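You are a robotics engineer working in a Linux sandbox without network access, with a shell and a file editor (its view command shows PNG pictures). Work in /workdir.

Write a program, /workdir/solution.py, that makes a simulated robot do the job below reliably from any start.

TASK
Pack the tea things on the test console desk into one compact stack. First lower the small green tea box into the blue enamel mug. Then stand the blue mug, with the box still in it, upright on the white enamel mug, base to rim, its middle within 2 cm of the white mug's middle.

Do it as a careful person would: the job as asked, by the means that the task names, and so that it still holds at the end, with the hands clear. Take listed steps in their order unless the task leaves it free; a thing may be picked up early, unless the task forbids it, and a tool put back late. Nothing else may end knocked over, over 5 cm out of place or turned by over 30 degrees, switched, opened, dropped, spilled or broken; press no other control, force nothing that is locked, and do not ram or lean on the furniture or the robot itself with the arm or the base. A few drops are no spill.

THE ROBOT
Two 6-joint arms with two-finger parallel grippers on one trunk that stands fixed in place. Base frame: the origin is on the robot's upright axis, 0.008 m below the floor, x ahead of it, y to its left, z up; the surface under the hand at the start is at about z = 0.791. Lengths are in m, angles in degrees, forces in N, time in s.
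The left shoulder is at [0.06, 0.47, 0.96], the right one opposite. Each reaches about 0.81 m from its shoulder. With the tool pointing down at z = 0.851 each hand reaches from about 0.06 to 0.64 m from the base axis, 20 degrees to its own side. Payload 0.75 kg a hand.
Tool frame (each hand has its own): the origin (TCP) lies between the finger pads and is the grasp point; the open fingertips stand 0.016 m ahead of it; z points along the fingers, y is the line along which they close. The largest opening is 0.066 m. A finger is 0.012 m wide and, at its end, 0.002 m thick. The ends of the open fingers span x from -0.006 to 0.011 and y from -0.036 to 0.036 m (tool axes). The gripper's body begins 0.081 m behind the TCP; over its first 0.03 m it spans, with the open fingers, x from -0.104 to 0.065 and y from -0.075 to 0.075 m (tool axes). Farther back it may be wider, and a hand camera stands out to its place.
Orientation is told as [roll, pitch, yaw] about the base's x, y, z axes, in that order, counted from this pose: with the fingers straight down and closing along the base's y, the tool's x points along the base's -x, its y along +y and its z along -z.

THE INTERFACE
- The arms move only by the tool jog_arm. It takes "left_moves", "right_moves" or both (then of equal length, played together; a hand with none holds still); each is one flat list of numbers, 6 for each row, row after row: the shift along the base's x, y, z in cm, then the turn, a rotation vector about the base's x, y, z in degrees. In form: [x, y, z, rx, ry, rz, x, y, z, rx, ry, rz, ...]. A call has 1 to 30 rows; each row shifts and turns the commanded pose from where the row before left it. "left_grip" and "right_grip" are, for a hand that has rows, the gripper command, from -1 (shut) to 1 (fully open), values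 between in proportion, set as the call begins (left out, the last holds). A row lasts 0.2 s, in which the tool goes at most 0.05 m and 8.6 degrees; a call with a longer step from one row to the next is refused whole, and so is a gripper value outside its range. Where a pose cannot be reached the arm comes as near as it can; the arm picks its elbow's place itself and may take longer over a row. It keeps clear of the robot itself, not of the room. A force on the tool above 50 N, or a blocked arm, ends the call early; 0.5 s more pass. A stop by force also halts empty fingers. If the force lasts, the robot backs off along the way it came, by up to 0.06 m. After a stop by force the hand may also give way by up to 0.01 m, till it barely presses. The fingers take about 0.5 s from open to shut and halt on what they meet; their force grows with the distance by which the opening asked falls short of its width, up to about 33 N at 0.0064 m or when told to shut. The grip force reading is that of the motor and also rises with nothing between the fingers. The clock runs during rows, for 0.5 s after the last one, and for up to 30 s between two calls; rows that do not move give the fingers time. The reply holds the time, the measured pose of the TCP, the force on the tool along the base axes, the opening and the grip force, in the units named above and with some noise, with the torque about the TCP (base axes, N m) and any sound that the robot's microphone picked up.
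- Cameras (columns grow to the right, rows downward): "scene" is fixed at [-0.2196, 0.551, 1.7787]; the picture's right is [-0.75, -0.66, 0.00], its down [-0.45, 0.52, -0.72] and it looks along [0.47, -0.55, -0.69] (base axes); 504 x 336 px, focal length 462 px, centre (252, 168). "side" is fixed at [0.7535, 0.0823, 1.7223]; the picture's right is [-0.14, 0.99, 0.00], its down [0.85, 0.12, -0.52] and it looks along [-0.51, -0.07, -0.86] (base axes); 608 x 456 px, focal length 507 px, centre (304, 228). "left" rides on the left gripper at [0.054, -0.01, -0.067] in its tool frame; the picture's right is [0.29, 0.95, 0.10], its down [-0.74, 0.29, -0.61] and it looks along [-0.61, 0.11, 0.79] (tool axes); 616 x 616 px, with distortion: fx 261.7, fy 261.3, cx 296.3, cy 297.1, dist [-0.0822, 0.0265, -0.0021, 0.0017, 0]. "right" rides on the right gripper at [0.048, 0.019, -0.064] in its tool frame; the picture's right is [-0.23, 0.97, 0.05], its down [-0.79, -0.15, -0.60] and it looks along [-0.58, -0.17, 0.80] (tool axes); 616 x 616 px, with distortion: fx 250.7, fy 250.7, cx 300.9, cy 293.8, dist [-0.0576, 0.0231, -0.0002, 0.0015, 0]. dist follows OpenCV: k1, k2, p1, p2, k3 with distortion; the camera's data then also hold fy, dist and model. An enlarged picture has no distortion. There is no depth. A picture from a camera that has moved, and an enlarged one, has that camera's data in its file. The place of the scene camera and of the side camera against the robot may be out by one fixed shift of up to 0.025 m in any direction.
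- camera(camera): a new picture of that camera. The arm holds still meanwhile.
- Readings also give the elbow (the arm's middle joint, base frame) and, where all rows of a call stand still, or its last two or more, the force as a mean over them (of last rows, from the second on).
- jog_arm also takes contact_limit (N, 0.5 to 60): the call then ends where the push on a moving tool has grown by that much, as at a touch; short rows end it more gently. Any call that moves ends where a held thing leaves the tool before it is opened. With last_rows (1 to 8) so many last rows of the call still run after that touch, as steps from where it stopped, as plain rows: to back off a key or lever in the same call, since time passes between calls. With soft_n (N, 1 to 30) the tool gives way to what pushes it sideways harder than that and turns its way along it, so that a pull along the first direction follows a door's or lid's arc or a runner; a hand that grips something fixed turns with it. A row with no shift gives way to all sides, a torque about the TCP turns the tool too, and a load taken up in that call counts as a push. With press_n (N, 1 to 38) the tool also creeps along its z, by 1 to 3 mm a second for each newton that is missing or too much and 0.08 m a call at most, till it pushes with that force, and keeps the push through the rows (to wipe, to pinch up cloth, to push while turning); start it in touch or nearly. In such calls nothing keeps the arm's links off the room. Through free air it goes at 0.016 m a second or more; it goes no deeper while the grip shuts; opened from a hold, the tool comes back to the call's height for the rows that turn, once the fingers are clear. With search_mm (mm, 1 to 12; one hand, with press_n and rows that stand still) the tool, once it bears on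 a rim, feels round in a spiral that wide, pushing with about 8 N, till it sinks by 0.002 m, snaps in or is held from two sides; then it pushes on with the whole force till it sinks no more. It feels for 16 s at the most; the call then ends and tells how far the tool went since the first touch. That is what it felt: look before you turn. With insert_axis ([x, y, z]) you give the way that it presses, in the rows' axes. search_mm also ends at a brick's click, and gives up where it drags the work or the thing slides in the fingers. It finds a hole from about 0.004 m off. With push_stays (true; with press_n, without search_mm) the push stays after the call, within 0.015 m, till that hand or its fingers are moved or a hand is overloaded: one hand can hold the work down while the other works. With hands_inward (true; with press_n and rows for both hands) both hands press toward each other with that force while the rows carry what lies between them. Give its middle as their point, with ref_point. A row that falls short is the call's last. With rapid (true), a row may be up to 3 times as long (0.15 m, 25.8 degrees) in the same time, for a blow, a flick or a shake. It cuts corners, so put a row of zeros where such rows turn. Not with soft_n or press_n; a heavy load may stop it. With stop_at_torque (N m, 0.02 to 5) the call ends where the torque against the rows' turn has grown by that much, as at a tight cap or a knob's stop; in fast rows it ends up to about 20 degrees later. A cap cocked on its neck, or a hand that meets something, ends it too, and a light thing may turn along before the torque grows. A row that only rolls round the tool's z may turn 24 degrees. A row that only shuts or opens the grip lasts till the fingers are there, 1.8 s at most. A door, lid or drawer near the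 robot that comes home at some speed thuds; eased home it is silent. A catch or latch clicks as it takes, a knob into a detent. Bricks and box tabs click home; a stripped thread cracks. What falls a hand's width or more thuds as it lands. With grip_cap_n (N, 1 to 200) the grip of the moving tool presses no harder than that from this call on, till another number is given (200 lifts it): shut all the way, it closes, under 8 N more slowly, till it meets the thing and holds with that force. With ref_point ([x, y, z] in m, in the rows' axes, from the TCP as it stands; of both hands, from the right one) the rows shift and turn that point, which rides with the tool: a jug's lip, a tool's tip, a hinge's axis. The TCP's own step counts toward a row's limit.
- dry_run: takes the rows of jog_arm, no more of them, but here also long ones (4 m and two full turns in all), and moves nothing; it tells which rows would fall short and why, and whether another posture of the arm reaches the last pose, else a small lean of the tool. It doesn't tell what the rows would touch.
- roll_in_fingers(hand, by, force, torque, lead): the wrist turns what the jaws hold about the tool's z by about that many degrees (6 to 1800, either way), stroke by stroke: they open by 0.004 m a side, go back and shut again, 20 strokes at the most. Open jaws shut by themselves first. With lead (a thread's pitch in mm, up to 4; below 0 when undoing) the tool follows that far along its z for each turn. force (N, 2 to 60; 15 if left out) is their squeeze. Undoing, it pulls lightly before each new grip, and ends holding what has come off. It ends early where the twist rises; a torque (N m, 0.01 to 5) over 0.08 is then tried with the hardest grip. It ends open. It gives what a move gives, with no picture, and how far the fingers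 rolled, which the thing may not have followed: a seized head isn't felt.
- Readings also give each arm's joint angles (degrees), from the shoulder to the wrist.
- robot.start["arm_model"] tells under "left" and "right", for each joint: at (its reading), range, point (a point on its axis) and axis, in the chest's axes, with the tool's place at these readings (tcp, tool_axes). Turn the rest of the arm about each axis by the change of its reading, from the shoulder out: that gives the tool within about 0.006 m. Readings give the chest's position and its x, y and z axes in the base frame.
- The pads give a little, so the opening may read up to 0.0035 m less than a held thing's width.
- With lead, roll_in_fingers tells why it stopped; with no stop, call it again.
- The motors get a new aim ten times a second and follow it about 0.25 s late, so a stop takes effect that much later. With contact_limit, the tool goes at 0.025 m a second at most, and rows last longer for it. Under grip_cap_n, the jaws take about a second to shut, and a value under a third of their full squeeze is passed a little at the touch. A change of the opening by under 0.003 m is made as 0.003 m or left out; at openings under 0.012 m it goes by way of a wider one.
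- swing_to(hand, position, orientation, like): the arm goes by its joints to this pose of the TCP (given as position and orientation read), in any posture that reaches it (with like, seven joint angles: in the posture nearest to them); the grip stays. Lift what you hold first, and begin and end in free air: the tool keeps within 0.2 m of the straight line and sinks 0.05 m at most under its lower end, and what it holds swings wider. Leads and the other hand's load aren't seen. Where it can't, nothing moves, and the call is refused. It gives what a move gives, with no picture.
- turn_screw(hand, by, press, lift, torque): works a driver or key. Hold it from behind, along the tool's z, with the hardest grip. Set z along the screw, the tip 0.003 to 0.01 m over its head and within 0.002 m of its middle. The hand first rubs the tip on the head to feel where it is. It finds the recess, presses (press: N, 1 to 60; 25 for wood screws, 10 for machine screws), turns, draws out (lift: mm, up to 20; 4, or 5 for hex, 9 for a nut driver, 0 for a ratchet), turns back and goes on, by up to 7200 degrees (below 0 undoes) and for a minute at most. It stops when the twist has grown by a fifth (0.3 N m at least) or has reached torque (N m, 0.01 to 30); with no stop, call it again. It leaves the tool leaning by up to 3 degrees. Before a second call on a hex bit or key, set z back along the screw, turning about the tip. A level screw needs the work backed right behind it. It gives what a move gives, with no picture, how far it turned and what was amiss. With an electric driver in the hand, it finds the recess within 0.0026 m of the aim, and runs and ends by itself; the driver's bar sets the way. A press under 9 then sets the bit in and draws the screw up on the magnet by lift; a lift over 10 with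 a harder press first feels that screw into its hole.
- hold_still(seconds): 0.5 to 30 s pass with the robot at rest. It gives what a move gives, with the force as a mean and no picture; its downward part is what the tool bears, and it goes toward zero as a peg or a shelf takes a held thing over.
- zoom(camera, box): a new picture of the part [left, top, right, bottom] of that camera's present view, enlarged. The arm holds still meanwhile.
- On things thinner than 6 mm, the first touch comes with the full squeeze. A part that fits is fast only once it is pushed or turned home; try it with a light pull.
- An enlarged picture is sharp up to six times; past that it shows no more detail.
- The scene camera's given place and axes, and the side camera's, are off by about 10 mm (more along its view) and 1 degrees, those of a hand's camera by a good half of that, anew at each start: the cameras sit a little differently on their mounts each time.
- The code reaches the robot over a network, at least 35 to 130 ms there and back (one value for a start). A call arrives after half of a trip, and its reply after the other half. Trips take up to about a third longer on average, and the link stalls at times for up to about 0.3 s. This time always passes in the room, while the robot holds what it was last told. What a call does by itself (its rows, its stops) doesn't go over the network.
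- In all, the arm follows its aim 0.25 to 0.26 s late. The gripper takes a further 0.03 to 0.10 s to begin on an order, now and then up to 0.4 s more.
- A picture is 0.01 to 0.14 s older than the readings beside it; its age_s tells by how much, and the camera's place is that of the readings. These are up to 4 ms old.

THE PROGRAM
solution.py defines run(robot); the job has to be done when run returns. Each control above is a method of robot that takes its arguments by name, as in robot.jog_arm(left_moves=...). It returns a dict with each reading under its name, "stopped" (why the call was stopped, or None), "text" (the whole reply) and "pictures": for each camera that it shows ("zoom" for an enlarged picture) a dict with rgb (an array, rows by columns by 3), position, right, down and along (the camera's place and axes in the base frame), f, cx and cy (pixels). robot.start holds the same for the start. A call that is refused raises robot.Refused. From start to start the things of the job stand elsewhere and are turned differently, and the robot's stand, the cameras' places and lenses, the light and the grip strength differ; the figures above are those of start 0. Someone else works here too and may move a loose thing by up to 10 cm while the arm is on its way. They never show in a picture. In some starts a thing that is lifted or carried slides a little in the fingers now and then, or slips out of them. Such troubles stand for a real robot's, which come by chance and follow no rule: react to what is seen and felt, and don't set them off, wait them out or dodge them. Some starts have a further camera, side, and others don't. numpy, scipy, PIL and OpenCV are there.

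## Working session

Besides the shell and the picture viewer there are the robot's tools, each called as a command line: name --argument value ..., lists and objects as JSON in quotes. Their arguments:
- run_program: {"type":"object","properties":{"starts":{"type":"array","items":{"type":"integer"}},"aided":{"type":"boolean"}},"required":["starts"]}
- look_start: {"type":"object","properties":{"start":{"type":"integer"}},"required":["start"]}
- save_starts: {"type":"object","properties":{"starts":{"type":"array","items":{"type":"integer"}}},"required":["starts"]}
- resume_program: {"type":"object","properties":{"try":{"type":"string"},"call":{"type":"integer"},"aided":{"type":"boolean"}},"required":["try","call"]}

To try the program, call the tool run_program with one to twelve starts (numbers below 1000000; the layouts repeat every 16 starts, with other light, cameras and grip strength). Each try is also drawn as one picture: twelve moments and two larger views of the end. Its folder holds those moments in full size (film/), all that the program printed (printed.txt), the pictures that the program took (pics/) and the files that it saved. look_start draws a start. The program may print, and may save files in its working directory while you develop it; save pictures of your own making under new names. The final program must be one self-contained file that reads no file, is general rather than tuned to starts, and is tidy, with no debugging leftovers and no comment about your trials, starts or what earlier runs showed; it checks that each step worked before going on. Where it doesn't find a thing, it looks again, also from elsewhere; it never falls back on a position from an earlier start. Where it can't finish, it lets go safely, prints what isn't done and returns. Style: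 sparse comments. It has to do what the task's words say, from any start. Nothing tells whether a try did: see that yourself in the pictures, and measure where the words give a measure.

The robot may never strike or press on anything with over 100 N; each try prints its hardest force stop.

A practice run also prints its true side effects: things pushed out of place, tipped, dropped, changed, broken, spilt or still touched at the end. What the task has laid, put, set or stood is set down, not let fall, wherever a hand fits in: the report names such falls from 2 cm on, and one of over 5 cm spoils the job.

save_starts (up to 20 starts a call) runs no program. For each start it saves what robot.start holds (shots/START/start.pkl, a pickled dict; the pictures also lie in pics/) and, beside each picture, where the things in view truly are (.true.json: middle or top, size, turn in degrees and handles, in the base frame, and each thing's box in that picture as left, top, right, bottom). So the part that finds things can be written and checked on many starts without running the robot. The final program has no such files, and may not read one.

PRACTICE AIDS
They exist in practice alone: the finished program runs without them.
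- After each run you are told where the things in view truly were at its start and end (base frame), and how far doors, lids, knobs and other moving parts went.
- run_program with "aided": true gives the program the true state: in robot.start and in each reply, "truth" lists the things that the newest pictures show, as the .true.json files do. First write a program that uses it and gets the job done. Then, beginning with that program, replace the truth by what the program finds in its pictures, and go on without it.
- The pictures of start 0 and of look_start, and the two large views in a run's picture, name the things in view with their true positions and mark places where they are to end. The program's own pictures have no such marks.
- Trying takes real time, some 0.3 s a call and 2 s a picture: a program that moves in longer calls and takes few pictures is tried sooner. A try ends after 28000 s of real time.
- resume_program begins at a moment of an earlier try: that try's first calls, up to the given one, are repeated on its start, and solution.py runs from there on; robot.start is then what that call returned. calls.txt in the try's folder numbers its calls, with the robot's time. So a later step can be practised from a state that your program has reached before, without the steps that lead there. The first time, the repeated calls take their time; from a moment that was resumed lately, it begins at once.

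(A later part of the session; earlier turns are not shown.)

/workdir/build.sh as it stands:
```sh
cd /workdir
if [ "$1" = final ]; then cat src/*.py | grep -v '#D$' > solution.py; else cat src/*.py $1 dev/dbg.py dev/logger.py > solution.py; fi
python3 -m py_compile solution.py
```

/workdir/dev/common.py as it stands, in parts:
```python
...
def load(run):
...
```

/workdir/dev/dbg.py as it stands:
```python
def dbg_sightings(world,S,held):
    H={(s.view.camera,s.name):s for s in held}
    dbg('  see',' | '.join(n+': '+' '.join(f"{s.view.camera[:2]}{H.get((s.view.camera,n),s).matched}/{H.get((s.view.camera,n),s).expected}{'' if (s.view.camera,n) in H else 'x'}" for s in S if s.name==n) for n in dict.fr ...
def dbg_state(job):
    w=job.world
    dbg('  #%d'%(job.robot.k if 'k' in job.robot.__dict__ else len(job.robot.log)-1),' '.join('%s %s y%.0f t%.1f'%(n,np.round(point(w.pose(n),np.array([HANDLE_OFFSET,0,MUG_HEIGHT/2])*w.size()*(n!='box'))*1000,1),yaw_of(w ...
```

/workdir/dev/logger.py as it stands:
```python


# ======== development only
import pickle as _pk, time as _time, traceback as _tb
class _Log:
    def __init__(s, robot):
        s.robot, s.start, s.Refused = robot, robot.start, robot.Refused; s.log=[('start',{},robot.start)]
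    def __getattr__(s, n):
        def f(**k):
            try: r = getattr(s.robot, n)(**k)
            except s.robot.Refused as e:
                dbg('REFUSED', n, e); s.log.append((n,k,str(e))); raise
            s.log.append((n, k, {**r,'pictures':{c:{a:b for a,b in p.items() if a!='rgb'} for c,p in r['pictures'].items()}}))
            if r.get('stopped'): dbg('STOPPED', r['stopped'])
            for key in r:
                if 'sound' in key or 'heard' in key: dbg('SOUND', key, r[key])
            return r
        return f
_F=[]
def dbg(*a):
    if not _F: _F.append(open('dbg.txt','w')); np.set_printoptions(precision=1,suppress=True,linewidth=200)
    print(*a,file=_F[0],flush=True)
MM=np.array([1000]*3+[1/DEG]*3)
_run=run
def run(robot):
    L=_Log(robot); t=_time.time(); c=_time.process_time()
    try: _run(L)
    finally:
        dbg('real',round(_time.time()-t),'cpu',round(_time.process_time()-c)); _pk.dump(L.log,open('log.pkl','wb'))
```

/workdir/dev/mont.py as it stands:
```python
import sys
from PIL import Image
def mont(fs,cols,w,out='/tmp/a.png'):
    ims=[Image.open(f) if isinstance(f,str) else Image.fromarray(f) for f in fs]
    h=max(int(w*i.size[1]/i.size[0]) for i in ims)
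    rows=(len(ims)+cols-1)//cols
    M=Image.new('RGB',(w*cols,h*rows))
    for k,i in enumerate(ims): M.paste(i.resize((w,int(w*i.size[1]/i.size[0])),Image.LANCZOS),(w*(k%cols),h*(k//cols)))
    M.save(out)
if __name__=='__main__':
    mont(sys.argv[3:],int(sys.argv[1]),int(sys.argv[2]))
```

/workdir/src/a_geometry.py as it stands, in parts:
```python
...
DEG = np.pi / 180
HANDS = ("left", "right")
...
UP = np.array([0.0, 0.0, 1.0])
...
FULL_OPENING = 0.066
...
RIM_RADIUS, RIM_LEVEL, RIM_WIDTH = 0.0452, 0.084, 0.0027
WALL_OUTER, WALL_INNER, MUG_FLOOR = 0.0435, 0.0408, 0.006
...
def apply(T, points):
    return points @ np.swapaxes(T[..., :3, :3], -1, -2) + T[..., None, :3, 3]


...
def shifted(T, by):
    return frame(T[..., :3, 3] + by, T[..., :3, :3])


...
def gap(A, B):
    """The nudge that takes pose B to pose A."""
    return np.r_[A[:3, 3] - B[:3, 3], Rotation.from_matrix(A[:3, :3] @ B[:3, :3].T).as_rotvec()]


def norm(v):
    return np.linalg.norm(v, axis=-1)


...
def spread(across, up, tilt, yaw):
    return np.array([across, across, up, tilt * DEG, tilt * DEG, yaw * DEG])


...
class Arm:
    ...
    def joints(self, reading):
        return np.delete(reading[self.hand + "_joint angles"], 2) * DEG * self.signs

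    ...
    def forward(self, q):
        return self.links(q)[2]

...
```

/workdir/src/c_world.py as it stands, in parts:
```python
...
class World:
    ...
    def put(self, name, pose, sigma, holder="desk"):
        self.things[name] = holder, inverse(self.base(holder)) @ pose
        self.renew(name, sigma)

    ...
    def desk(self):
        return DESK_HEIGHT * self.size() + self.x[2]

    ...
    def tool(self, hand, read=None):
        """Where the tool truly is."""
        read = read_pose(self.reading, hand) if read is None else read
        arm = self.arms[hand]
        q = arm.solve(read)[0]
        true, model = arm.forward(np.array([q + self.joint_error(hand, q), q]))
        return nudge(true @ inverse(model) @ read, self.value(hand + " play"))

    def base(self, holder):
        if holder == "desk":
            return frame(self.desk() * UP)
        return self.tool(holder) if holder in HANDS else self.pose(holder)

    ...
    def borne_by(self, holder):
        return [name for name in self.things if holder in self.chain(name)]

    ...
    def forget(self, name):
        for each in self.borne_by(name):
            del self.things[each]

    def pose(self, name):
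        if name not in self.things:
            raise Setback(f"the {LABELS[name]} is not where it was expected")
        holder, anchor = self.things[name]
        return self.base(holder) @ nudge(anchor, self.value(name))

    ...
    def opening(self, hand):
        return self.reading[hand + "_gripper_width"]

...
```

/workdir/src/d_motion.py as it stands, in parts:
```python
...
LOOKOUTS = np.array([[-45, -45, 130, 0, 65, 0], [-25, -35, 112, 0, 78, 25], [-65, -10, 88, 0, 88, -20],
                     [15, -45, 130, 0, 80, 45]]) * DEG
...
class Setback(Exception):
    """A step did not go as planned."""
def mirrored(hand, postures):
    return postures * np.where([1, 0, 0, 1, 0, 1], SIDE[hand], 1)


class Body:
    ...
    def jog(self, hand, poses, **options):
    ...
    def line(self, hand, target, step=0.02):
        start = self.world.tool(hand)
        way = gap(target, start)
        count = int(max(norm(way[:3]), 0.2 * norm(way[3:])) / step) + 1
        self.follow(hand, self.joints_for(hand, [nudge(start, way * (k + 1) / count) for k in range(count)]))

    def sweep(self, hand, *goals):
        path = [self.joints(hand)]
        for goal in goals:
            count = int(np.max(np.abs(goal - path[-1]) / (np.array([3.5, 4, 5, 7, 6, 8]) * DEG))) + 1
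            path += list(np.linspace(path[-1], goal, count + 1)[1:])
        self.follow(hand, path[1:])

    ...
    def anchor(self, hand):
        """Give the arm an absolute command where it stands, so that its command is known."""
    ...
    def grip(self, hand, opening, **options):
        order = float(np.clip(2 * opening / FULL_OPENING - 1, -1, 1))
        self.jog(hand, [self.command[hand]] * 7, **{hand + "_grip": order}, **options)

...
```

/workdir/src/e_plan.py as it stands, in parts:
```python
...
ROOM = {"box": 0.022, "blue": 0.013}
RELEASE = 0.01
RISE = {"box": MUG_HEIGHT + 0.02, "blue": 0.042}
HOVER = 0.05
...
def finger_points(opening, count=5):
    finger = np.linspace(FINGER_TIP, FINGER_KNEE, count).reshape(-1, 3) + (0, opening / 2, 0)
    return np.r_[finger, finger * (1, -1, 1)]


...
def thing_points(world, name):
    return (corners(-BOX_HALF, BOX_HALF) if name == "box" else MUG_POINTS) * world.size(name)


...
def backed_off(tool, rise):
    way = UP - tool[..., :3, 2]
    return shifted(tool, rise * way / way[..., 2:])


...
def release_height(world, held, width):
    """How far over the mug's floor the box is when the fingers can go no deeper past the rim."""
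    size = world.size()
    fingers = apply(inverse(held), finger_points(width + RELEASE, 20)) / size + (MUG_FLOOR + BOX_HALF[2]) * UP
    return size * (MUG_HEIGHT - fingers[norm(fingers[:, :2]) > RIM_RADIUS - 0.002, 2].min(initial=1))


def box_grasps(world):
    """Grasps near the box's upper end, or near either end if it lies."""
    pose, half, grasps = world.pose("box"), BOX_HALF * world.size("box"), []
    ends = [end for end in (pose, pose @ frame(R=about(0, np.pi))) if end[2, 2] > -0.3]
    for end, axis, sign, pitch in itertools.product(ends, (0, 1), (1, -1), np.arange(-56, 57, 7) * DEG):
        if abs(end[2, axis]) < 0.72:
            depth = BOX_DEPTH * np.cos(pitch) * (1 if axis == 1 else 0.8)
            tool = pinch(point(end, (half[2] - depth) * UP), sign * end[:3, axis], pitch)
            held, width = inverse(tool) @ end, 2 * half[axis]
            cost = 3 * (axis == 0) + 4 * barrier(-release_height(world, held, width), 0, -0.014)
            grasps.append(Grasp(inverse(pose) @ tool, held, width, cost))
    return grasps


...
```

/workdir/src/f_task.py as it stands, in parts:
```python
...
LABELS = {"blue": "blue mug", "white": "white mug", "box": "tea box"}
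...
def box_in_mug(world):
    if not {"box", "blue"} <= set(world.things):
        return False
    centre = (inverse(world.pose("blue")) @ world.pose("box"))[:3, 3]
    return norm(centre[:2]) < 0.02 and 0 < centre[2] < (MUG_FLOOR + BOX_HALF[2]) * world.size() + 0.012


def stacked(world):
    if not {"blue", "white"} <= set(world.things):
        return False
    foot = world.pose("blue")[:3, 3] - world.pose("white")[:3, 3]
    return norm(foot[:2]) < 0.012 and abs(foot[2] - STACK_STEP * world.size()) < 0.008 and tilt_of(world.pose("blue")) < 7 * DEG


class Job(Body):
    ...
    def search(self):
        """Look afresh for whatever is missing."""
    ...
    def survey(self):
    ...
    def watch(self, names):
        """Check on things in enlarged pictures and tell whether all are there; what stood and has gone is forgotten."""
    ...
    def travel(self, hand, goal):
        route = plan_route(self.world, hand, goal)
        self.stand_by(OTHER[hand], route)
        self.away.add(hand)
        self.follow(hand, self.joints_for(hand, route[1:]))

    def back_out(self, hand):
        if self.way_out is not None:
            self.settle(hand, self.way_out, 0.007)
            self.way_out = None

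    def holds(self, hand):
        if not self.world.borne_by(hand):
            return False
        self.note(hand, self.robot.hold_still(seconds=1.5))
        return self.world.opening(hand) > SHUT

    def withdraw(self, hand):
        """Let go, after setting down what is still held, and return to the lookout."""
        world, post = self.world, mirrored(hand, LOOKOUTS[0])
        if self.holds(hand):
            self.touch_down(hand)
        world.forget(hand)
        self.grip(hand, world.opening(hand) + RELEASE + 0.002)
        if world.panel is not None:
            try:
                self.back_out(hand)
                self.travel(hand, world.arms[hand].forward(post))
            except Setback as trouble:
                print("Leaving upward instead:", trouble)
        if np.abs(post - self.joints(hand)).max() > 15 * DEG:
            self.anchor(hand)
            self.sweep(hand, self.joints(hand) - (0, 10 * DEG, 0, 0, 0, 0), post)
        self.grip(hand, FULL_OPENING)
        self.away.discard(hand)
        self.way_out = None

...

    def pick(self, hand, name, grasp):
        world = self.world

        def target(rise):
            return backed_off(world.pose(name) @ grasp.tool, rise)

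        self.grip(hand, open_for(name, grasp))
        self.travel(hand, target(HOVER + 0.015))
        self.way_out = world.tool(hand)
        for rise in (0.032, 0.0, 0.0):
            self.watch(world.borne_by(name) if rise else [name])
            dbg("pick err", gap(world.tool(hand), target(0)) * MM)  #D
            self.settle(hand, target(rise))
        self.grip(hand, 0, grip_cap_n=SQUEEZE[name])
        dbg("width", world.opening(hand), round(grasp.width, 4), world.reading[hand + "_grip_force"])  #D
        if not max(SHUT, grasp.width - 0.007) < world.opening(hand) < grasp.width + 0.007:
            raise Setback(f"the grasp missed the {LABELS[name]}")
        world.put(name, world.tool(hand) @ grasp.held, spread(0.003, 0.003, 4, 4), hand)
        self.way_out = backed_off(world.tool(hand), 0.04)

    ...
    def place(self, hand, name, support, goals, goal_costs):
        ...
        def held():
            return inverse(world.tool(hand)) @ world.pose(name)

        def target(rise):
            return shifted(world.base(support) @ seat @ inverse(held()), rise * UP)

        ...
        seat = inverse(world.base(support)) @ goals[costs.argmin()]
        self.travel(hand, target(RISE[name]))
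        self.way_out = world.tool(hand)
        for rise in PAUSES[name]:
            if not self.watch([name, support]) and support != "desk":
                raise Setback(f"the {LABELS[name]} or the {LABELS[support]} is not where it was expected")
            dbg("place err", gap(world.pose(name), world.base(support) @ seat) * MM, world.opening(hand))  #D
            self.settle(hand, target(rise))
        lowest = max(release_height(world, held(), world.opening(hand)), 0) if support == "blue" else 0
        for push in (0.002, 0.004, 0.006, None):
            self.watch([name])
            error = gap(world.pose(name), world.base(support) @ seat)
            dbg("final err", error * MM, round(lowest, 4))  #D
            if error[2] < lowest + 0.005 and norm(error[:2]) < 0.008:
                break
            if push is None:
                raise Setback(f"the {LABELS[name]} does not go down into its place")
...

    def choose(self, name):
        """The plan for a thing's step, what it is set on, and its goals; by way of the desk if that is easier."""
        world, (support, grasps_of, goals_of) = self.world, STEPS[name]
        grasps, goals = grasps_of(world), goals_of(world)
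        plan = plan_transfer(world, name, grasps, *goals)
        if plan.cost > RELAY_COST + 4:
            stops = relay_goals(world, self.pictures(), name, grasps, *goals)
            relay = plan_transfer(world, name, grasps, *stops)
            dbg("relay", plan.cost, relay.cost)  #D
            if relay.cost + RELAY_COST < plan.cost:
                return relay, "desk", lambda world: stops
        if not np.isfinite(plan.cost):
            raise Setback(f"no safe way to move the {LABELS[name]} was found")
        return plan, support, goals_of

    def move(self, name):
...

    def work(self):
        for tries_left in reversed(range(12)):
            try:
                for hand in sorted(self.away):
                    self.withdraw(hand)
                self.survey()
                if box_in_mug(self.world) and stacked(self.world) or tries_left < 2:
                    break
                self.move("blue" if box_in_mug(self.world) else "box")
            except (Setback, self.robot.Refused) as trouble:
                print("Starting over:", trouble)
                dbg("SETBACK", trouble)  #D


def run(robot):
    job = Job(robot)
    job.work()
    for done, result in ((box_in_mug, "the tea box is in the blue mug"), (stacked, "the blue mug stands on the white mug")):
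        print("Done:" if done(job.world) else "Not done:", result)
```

```bash
cd /workdir && cat > /tmp/t.py <<'E'
exec(open('/workdir/dev/common.py').read())
for s in (0,1,4,9,11):
    out=[]
    for n,a,r in load(f'008_start{s}')[1:]:
        for h in HANDS:
            if h+'_grip' in a and -1<a[h+'_grip']<1: out.append('%.1f/%.1f'%(33*(a[h+'_grip']+1),1000*r[h+'_gripper_width']))
        if n=='hold_still': out.append(('hold',r['left_gripper_width'],r['right_gripper_width']))
    print(s,*out)
E
python3 /tmp/t.py; grep -v '^  see\|^route\|pick err' runs/008_start11/dbg.txt | cut -c1-150 | sed -n '5,17p'; for s in 0 1 4 9; do grep 'held\|real' runs/008_start$s/dbg.txt; done
```

```text
0 16.8/17.2 14.7/14.8
1 59.9/60.1 51.4/50.5 17.5/17.4 17.9/18.0
4 60.0/60.1 48.9/49.0 17.4/17.4 17.0/17.0
9 16.8/18.2 16.6/16.5
11 60.4/60.0 ('hold', 0.0, 0.0661) ('hold', 0.0, 0.0661) 12.0/12.2 60.2/60.0 48.9/49.0 16.4/16.3 16.9/17.1 16.4/16.0 15.4/15.6
  #24 blue [349.3  53.1 834.6] y-51 t0.0 box [485.5  81.8 838. ] y106 t0.2 white [ 277.3 -336.1  834.6] y-66 t0.0 s1.032
plan box 3.2 left blue 14 0.0
  #31 blue [349.2  53.5 836. ] y-51 t0.0 box [484.9  81.9 839.4] y106 t0.2 white [ 277.2 -334.9  836. ] y-66 t0.0 s1.030
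  #40 blue [349.1  53.6 836.2] y-51 t0.0 box [484.8  82.1 839.6] y106 t0.2 white [ 277.1 -334.7  836.2] y-66 t0.0 s1.029
  #46 blue [349.1  53.5 836.1] y-51 t0.0 box [484.8  82.  839.4] y106 t0.2 white [ 277.2 -334.7  836. ] y-66 t0.0 s1.029
width 0.0369 0.0384 8.8
STOPPED stopped in row 5 (left hand): the held thing left the tool; the commanded pose is now the measured one
SETBACK stopped in row 5 (left hand): the held thing left the tool; the commanded pose is now the measured one
  #62 blue [349.3  53.5 836.5] y-51 t0.0 box [483.2  82.7 840. ] y106 t0.2 white [ 277.2 -334.5  836.5] y-66 t0.0 s1.028
plan box 3.2 left blue 14 0.0
  #69 blue [349.3  53.6 836.5] y-51 t0.0 box [483.1  82.8 840. ] y106 t0.2 white [ 277.2 -334.5  836.5] y-66 t0.0 s1.028
  #78 blue [349.3  53.6 836.6] y-51 t0.0 box [483.2  82.8 840.1] y106 t0.2 white [ 277.2 -334.5  836.6] y-66 t0.0 s1.028
  #87 blue [349.3  53.5 836.5] y-51 t0.0 box [483.1  82.7 840. ] y106 t0.3 white [ 277.2 -334.4  836.5] y-66 t0.0 s1.028
held [ 0.5  0.1 -0.1  0.4 -0.3  0.2] [-0.2 -0.6  0.2] 0.0573
held [-0.1  4.2 -1.6  0.4 -1.   3.2] [ 2.4  1.3 -2.3] 0.0035
real 257 cpu 15
held [ 0.5 -0.1  0.3  5.5 -0.7  6.6] [-0.5 -0.3  0.6] 0.0394
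held [ 0.4  6.7  4.9 -4.5 -1.3  2. ] [0.5 0.1 0.6] 0.0059
real 273 cpu 14
held [-1.9  0.2 -1.3  0.2 -0.4  0.1] [ 1.8  0.3 -1.3] 0.0369
held [ 1.3  5.   2.6  0.7 -0.   6.2] [ 2.6 -3.2  0.7] 0.0053
real 242 cpu 14
held [ 0.9 -0.1  0.  -0.3 -0.4 -0.1] [ 0.2 -0.9  0.5] 0.0568
held [0.7 3.2 2.8 1.4 1.1 7.4] [ 7.  -0.9  1.3] 0.0046
real 262 cpu 15
```

```bash
cd /workdir && python3 - <<'E'
p='src/e_plan.py'; s=open(p).read()
s=s.replace('RELEASE = 0.01\n','RELEASE = {"box": 0.007, "blue": 0.012}\n')
s=s.replace('finger_points(width + RELEASE, 20)','finger_points(width + RELEASE["box"], 60)')
s=s.replace('> RIM_RADIUS - 0.002, 2].min(initial=1))','> WALL_INNER - 0.0028, 2].min(initial=1))')
s=s.replace('when the fingers can go no deeper past the rim','when the fingers, deeper in it, could not open')
s=s.replace('(1 if axis == 1 else 0.8)','(1 if axis == 1 else 0.72)').replace('width), 0, -0.014)','width), 0, -0.016)')
open(p,'w').write(s)
p='src/f_task.py'; s=open(p).read()
old=s[s.index('    def withdraw(self'):s.index('    def pick(self')]
new='''    def let_go(self, hand, by):
        """Open a little; fingers that are wedged in the mug take hold again and try higher up."""
        wanted = min(self.world.opening(hand) + by, FULL_OPENING)
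        for _ in range(3):
            self.grip(hand, wanted)
            if self.world.opening(hand) > wanted - 0.0022:
                return self.world.forget(hand)
            self.grip(hand, 0)
            self.line(hand, shifted(self.world.tool(hand), 0.005 * UP))
        raise Setback("the fingers do not open")

    def withdraw(self, hand):
        world, post = self.world, mirrored(hand, LOOKOUTS[0])
        if world.panel is not None:
            try:
                self.back_out(hand)
                self.travel(hand, world.arms[hand].forward(post))
            except Setback as trouble:
                print("Leaving upward instead:", trouble)
        if world.panel is None or np.abs(post - self.joints(hand)).max() > 15 * DEG:
            self.anchor(hand)
            self.sweep(hand, self.joints(hand) - (0, 10 * DEG, 0, 0, 0, 0), post)
        self.grip(hand, FULL_OPENING)
        self.away.discard(hand)
        self.way_out = None

    def free(self, hand):
        """Set down on the spot what is still held, and bring the hand back to its lookout."""
        world = self.world
        if self.holds(hand):
            height = min(apply(world.pose(name), thing_points(world, name))[:, 2].min() for name in world.borne_by(hand))
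            self.way_out = shifted(world.tool(hand), max(world.desk() + HOVER - height, 0) * UP)
            with contextlib.suppress(Setback):
                self.jog(hand, [shifted(self.command[hand], (world.desk() - height) * UP)], contact_limit=15)
        self.let_go(hand, RELEASE["blue"])
        self.withdraw(hand)

'''
s=s.replace(old,new)
old=s[s.index('        lowest = max('):s.index('    def choose(self')]
new='''        lowest = release_height(world, held(), world.opening(hand)) if support == "blue" else -1
        for push in (0.002, 0.004, 0.006, None):
            self.watch([name])
            error = gap(world.pose(name), world.base(support) @ seat)
            dbg("final err", error * MM, round(lowest, 4))  #D
            if error[2] < max(lowest, 0) + 0.004 and norm(error[:2]) < 0.008:
                break
            if push is None:
                raise Setback(f"the {LABELS[name]} does not go down into its place")
            self.line(hand, target(max(lowest, -push)), 0.006)
        self.let_go(hand, RELEASE[name])
        world.put(name, world.base(support) @ seat, spread(0.003, 0.003, 3, 4), "blue" if support == "blue" else "desk")
        self.way_out = backed_off(world.tool(hand), HOVER)

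'''
s=s.replace(old,new)
s=s.replace('''                return self.world.forget(hand)
            self.grip(hand, 0)''','''                return
            self.grip(hand, 0)''')
s=s.replace('''        self.let_go(hand, RELEASE["blue"])
''','''        self.let_go(hand, RELEASE["blue"])
        world.forget(hand)
''')
old=s[s.index('    def work(self'):s.index('def run(robot')]
new='''    def work(self):
        troubles = []
        for tries_left in reversed(range(12)):
            try:
                for hand in sorted(self.away):
                    self.free(hand)
                if tries_left < 2 or any(troubles.count(trouble) > 2 for trouble in troubles):
                    return
                self.survey()
                if box_in_mug(self.world) and stacked(self.world):
                    return
                self.move("blue" if box_in_mug(self.world) else "box")
            except (Setback, self.robot.Refused) as trouble:
                print("Starting over:", trouble)
                dbg("SETBACK", trouble)  #D
                troubles.append(str(trouble))


'''
s=s.replace(old,new)
open(p,'w').write(s)
E
./build.sh
```

```text
(no output)
```

run_program --starts '[8,6,12,14,15,13]' --aided true

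```text
start 8: the program ran to its end; ended at 157 s after 153 calls; force stops 0; side effects: none; picture: runs/009_start8/film.png
truly, at the start (base frame, m): small tea box middle [0.544, 0.218, 0.758], turned 130.0 degrees; enamel mug middle [0.284, 0.11, 0.756], turned -32.0 degrees; enamel mug middle [0.301, -0.248, 0.756], turned -20.0 degrees; lid middle [0.45, 0.266, 0.881], turned -43.0 degrees; glass tea flask middle [0.45, 0.266, 0.804], turned -43.0 degrees; keyboard middle [0.453, -0.228, 0.729], turned -88.0 degrees; test console line selector middle [0.61, -0.331, 0.835], turned to 60.0 degrees (shut 0.0, open 120.0)
truly, at the end (base frame, m): small tea box middle [0.29, -0.238, 0.836], turned 153.0 degrees; enamel mug middle [0.301, -0.247, 0.83], turned -18.0 degrees; enamel mug middle [0.301, -0.248, 0.756], turned -20.0 degrees; lid middle [0.45, 0.266, 0.881], turned -43.0 degrees; keyboard middle [0.453, -0.228, 0.729], turned -88.0 degrees; tied red test lead middle [0.296, -0.552, 0.725], turned -57.0 degrees
truly, parts that move: test console line selector turns from 0 (shut) to 120 (open) degrees: 60 at the start, 60 to 60 on the way, 60 at the end; test console log button slides from 0 (shut) to 4 (open) mm: -0 at the start, -0 to -0 on the way, -0 at the end; test console print button slides from 0 (shut) to 4 (open) mm: -0 at the start, -0 to -0 on the way, -0 at the end; test console clear button slides from 0 (shut) to 4 (open) mm: -0 at the start, -0 to -0 on the way, -0 at the end
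Done: the tea box is in the blue mug
Done: the blue mug stands on the white mug

start 6: the program ran to its end; ended at 225 s after 222 calls; force stops 0; side effects: none; picture: runs/009_start6/film.png
truly, at the start (base frame, m): small tea box middle [0.376, 0.123, 0.768], turned 160.0 degrees; enamel mug middle [0.256, 0.087, 0.766], turned -29.0 degrees; enamel mug middle [0.29, -0.26, 0.766], turned 77.0 degrees; lid middle [0.448, 0.24, 0.889], turned -125.0 degrees; glass tea flask middle [0.448, 0.24, 0.813], turned -125.0 degrees; keyboard middle [0.435, -0.252, 0.74], turned -90.0 degrees
truly, at the end (base frame, m): small tea box middle [0.283, -0.273, 0.845], turned 84.0 degrees; enamel mug middle [0.292, -0.26, 0.839], turned 71.0 degrees; enamel mug middle [0.29, -0.26, 0.766], turned 78.0 degrees; lid middle [0.448, 0.24, 0.889], turned -125.0 degrees; test console line selector middle [0.529, -0.389, 0.844], turned to 60.0 degrees (shut 0.0, open 120.0); glass tea flask middle [0.448, 0.24, 0.813], turned -125.0 degrees; keyboard middle [0.435, -0.252, 0.74], turned -90.0 degrees; size seventy-six capacitor middle [0.415, -0.542, 0.79], turned 88.0 degrees; test console log button middle [0.529, -0.485, 0.834], slid to -0.0 (shut 0.0, open 0.004); tied red test lead middle [0.279, -0.575, 0.735], turned -110.0 degrees
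truly, parts that move: test console line selector turns from 0 (shut) to 120 (open) degrees: 60 at the start, 60 to 60 on the way, 60 at the end; test console log button slides from 0 (shut) to 4 (open) mm: -0 at the start, -0 to -0 on the way, -0 at the end; test console print button slides from 0 (shut) to 4 (open) mm: -0 at the start, -0 to -0 on the way, -0 at the end; test console clear button slides from 0 (shut) to 4 (open) mm: -0 at the start, -0 to -0 on the way, -0 at the end; test console all stop button slides from 0 (shut) to 4 (open) mm: -0 at the start, -0 to -0 on the way, -0 at the end
Putting the blue mug back for a new hold.
Done: the tea box is in the blue mug
Done: the blue mug stands on the white mug

start 12: the program ran to its end; ended at 163 s after 158 calls; force stops 0; side effects: none; picture: runs/009_start12/film.png
truly, at the start (base frame, m): small tea box middle [0.475, -0.029, 0.747], turned 108.0 degrees; enamel mug middle [0.363, 0.024, 0.745], turned -35.0 degrees; enamel mug middle [0.245, -0.158, 0.745], turned 170.0 degrees; lid middle [0.476, 0.202, 0.868], turned -44.0 degrees; test console line selector middle [0.501, -0.437, 0.822], turned to 60.0 degrees (shut 0.0, open 120.0); keyboard middle [0.422, -0.297, 0.72], turned -96.0 degrees; glass tea flask middle [0.476, 0.202, 0.793], turned -44.0 degrees; test console log button middle [0.491, -0.532, 0.813], slid to -0.0 (shut 0.0, open 0.004); test console print button middle [0.486, -0.589, 0.813], slid to -0.0 (shut 0.0, open 0.004); test console clear button middle [0.48, -0.645, 0.813], slid to -0.0 (shut 0.0, open 0.004); tied red test lead middle [0.239, -0.552, 0.715], turned -35.0 degrees
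truly, at the end (base frame, m): small tea box middle [0.26, -0.161, 0.824], turned -36.0 degrees; enamel mug middle [0.246, -0.165, 0.817], turned -160.0 degrees; enamel mug middle [0.245, -0.158, 0.745], turned 170.0 degrees; test console line selector middle [0.501, -0.437, 0.822], turned to 60.0 degrees (shut 0.0, open 120.0); lid middle [0.476, 0.202, 0.868], turned -44.0 degrees; keyboard middle [0.422, -0.297, 0.72], turned -96.0 degrees; tied red test lead middle [0.239, -0.552, 0.715], turned -35.0 degrees; test console log button middle [0.491, -0.532, 0.813], slid to -0.0 (shut 0.0, open 0.004)
truly, parts that move: test console line selector turns from 0 (shut) to 120 (open) degrees: 60 at the start, 60 to 60 on the way, 60 at the end; test console log button slides from 0 (shut) to 4 (open) mm: -0 at the start, -0 to -0 on the way, -0 at the end; test console print button slides from 0 (shut) to 4 (open) mm: -0 at the start, -0 to -0 on the way, -0 at the end; test console clear button slides from 0 (shut) to 4 (open) mm: -0 at the start, -0 to -0 on the way, -0 at the end
Done: the tea box is in the blue mug
Done: the blue mug stands on the white mug

start 14: the program ran to its end; ended at 156 s after 155 calls; force stops 0; side effects: none; picture: runs/009_start14/film.png
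truly, at the start (base frame, m): small tea box middle [0.534, 0.107, 0.846], turned -109.0 degrees; enamel mug middle [0.334, 0.049, 0.843], turned -44.0 degrees; enamel mug middle [0.321, -0.116, 0.843], turned -174.0 degrees; tied red test lead middle [0.357, -0.329, 0.809], turned -120.0 degrees; keyboard middle [0.55, -0.186, 0.815], turned -89.0 degrees; test console line selector middle [0.655, -0.193, 0.93], turned to 60.0 degrees (shut 0.0, open 120.0)
truly, at the end (base frame, m): small tea box middle [0.334, -0.12, 0.931], turned 144.0 degrees; enamel mug middle [0.321, -0.116, 0.924], turned -175.0 degrees; enamel mug middle [0.321, -0.116, 0.843], turned -174.0 degrees; tied red test lead middle [0.357, -0.329, 0.809], turned -120.0 degrees; lid middle [0.544, 0.36, 0.987], turned -134.0 degrees; tied black test lead middle [0.394, -0.569, 0.809], turned -16.0 degrees; glass tea flask middle [0.544, 0.36, 0.9], turned -134.0 degrees; computer mouse middle [0.528, -0.494, 0.82], turned -122.0 degrees; keyboard middle [0.55, -0.186, 0.815], turned -89.0 degrees
truly, parts that move: test console line selector turns from 0 (shut) to 120 (open) degrees: 60 at the start, 60 to 60 on the way, 60 at the end; test console log button slides from 0 (shut) to 4 (open) mm: -0 at the start, -0 to -0 on the way, -0 at the end; test console computer door turns from 0 (shut) to 100 (open) degrees: 0 at the start, 0 to 0 on the way, 0 at the end; test console print button slides from 0 (shut) to 4 (open) mm: -0 at the start, -0 to -0 on the way, -0 at the end
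Done: the tea box is in the blue mug
Done: the blue mug stands on the white mug

start 15: the program ran to its end; ended at 154 s after 151 calls; force stops 0; side effects: none; picture: runs/009_start15/film.png
truly, at the start (base frame, m): small tea box middle [0.434, 0.141, 0.748], turned -2.0 degrees; enamel mug middle [0.338, 0.186, 0.745], turned -44.0 degrees; enamel mug middle [0.298, -0.045, 0.745], turned -163.0 degrees; lid middle [0.424, 0.349, 0.866], turned -66.0 degrees; glass tea flask middle [0.424, 0.349, 0.792], turned -66.0 degrees; keyboard middle [0.473, -0.168, 0.721], turned -84.0 degrees; test console line selector middle [0.56, -0.276, 0.822], turned to 60.0 degrees (shut 0.0, open 120.0)
truly, at the end (base frame, m): small tea box middle [0.317, -0.047, 0.823], turned 54.0 degrees; enamel mug middle [0.298, -0.048, 0.818], turned -161.0 degrees; enamel mug middle [0.298, -0.046, 0.745], turned -164.0 degrees; lid middle [0.424, 0.349, 0.866], turned -66.0 degrees; glass tea flask middle [0.424, 0.349, 0.792], turned -66.0 degrees
truly, parts that move: test console line selector turns from 0 (shut) to 120 (open) degrees: 60 at the start, 60 to 60 on the way, 60 at the end; test console print button slides from 0 (shut) to 4 (open) mm: -0 at the start, -0 to -0 on the way, -0 at the end; test console log button slides from 0 (shut) to 4 (open) mm: -0 at the start, -0 to -0 on the way, -0 at the end
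Done: the tea box is in the blue mug
Done: the blue mug stands on the white mug

start 13: the program ran to its end; ended at 153 s after 148 calls; force stops 0; side effects: none; picture: runs/009_start13/film.png
truly, at the start (base frame, m): small tea box middle [0.419, 0.131, 0.738], turned 103.0 degrees; enamel mug middle [0.418, -0.063, 0.735], turned 3.0 degrees; enamel mug middle [0.614, -0.26, 0.735], turned -58.0 degrees; lid middle [0.365, 0.214, 0.859], turned -59.0 degrees; glass tea flask middle [0.365, 0.214, 0.784], turned -59.0 degrees
truly, at the end (base frame, m): small tea box middle [0.606, -0.246, 0.812], turned -93.0 degrees; enamel mug middle [0.612, -0.26, 0.806], turned -63.0 degrees; enamel mug middle [0.613, -0.26, 0.735], turned -59.0 degrees; lid middle [0.365, 0.214, 0.859], turned -59.0 degrees; glass tea flask middle [0.365, 0.214, 0.784], turned -59.0 degrees
truly, parts that move: test console computer door turns from 0 (shut) to 100 (open) degrees: 0 at the start, 0 to 0 on the way, 0 at the end; test console line selector turns from 0 (shut) to 120 (open) degrees: 60 at the start, 60 to 60 on the way, 60 at the end; test console log button slides from 0 (shut) to 4 (open) mm: -0 at the start, -0 to -0 on the way, -0 at the end; test console print button slides from 0 (shut) to 4 (open) mm: -0 at the start, -0 to -0 on the way, -0 at the end
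Done: the tea box is in the blue mug
Done: the blue mug stands on the white mug
```

```bash
cd /workdir && for s in 8 6 12 14 15 13; do echo "== $s"; grep 'plan\|held\|LOST\|width\|relay\|SOUND' runs/009_start$s/dbg.txt; done; python3 - <<'E'
exec(open('/workdir/dev/common.py').read())
import re
for f in sorted(glob.glob('/workdir/runs/00[789]*')):
    for k,(n,a,r) in enumerate(load(os.path.basename(f))):
        if not isinstance(r,str) and re.search('thud|sound|heard|click',r.get('text','')): print(os.path.basename(f),k,n,[l for l in r['text'].split('\n') if re.search('thud|sound|heard|click',l)])
E
```

```text
== 8
relay 26.89240996582031 27.33348914376267
plan box 26.9 left blue 0 8.1
width 0.0553 0.0541 7.0
held [-0.6 -0.2 -0.2  0.3 -0.1 -9.6] [-0.1 -0.6 -0.2] 0.0553
plan blue 5.6 right white 27 2.2
width 0.0046 0.0037 20.2
held [-0.1  2.5  0.7  0.1 -0.3  3. ] [ 2.1  0.5 -0.2] 0.0046
== 6
plan box 2.8 left blue 7 0.0
width 0.033 0.0344 8.6
held [0.3 0.6 0.2 0.1 0.4 0.1] [-0.2  0.6  0.3] 0.033
plan blue 5.1 right white 18 2.8
width 0.0035 0.0039 32.1
held [-0.6 -8.3 15.4  6.3  2.3  1.3] [ 0.8  0.  11. ] 0.0034
plan blue 4.7 right white 18 2.6
width 0.0034 0.0039 31.8
held [ 0.  -0.  -0.5  0.5  0.2 -2.7] [-2.1  0.6 -0.2] 0.0034
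== 12
plan box 7.4 left blue 35 0.2
width 0.0326 0.0341 8.2
held [ 0.6  0.4 -0.7  0.   0.1  0.2] [-0.9  0.4 -0.3] 0.0326
plan blue 1.9 right white 9 1.6
width 0.0032 0.0028 33.1
held [ 2.5  2.3  2.2 -1.4 -0.1 -0.6] [-0.6  2.9  1.8] 0.0029
== 14
plan box 6.2 left blue 29 3.5
width 0.0381 0.0381 8.6
held [-1.   1.5 -0.7 -6.5 -0.8  1.1] [-0.8  0.7 -0.1] 0.038
plan blue 1.7 right white 18 1.2
width 0.0043 0.0034 33.1
held [ 0.8  1.3 -0.4 -0.1  0.1 -0. ] [ 0.2  1.4 -0.2] 0.0043
== 15
plan box 1.1 left blue 0 0.0
width 0.0324 0.0336 8.0
held [ 0.6  0.1 -0.6 -0.1  0.1  0.2] [ 0.5 -0.1 -0.6] 0.0324
LOST ['box']
plan blue 1.8 left white 9 1.7
width 0.0029 0.0028 30.6
held [ 2.4 -1.8  1.2  1.  -0.2  2.3] [2.8 3.  1.2] 0.0029
== 13
plan box 11.3 left blue 22 1.8
width 0.033 0.0331 6.1
held [-0.4 -0.9  0.1  4.5 -0.  -1.1] [0.3 0.3 0.2] 0.033
plan blue 2.0 right white 18 1.6
width 0.0036 0.0032 33.1
held [-0.1  1.1 -0.3 -1.1  0.2 -5.6] [-1.   3.7  0.1] 0.0034
```

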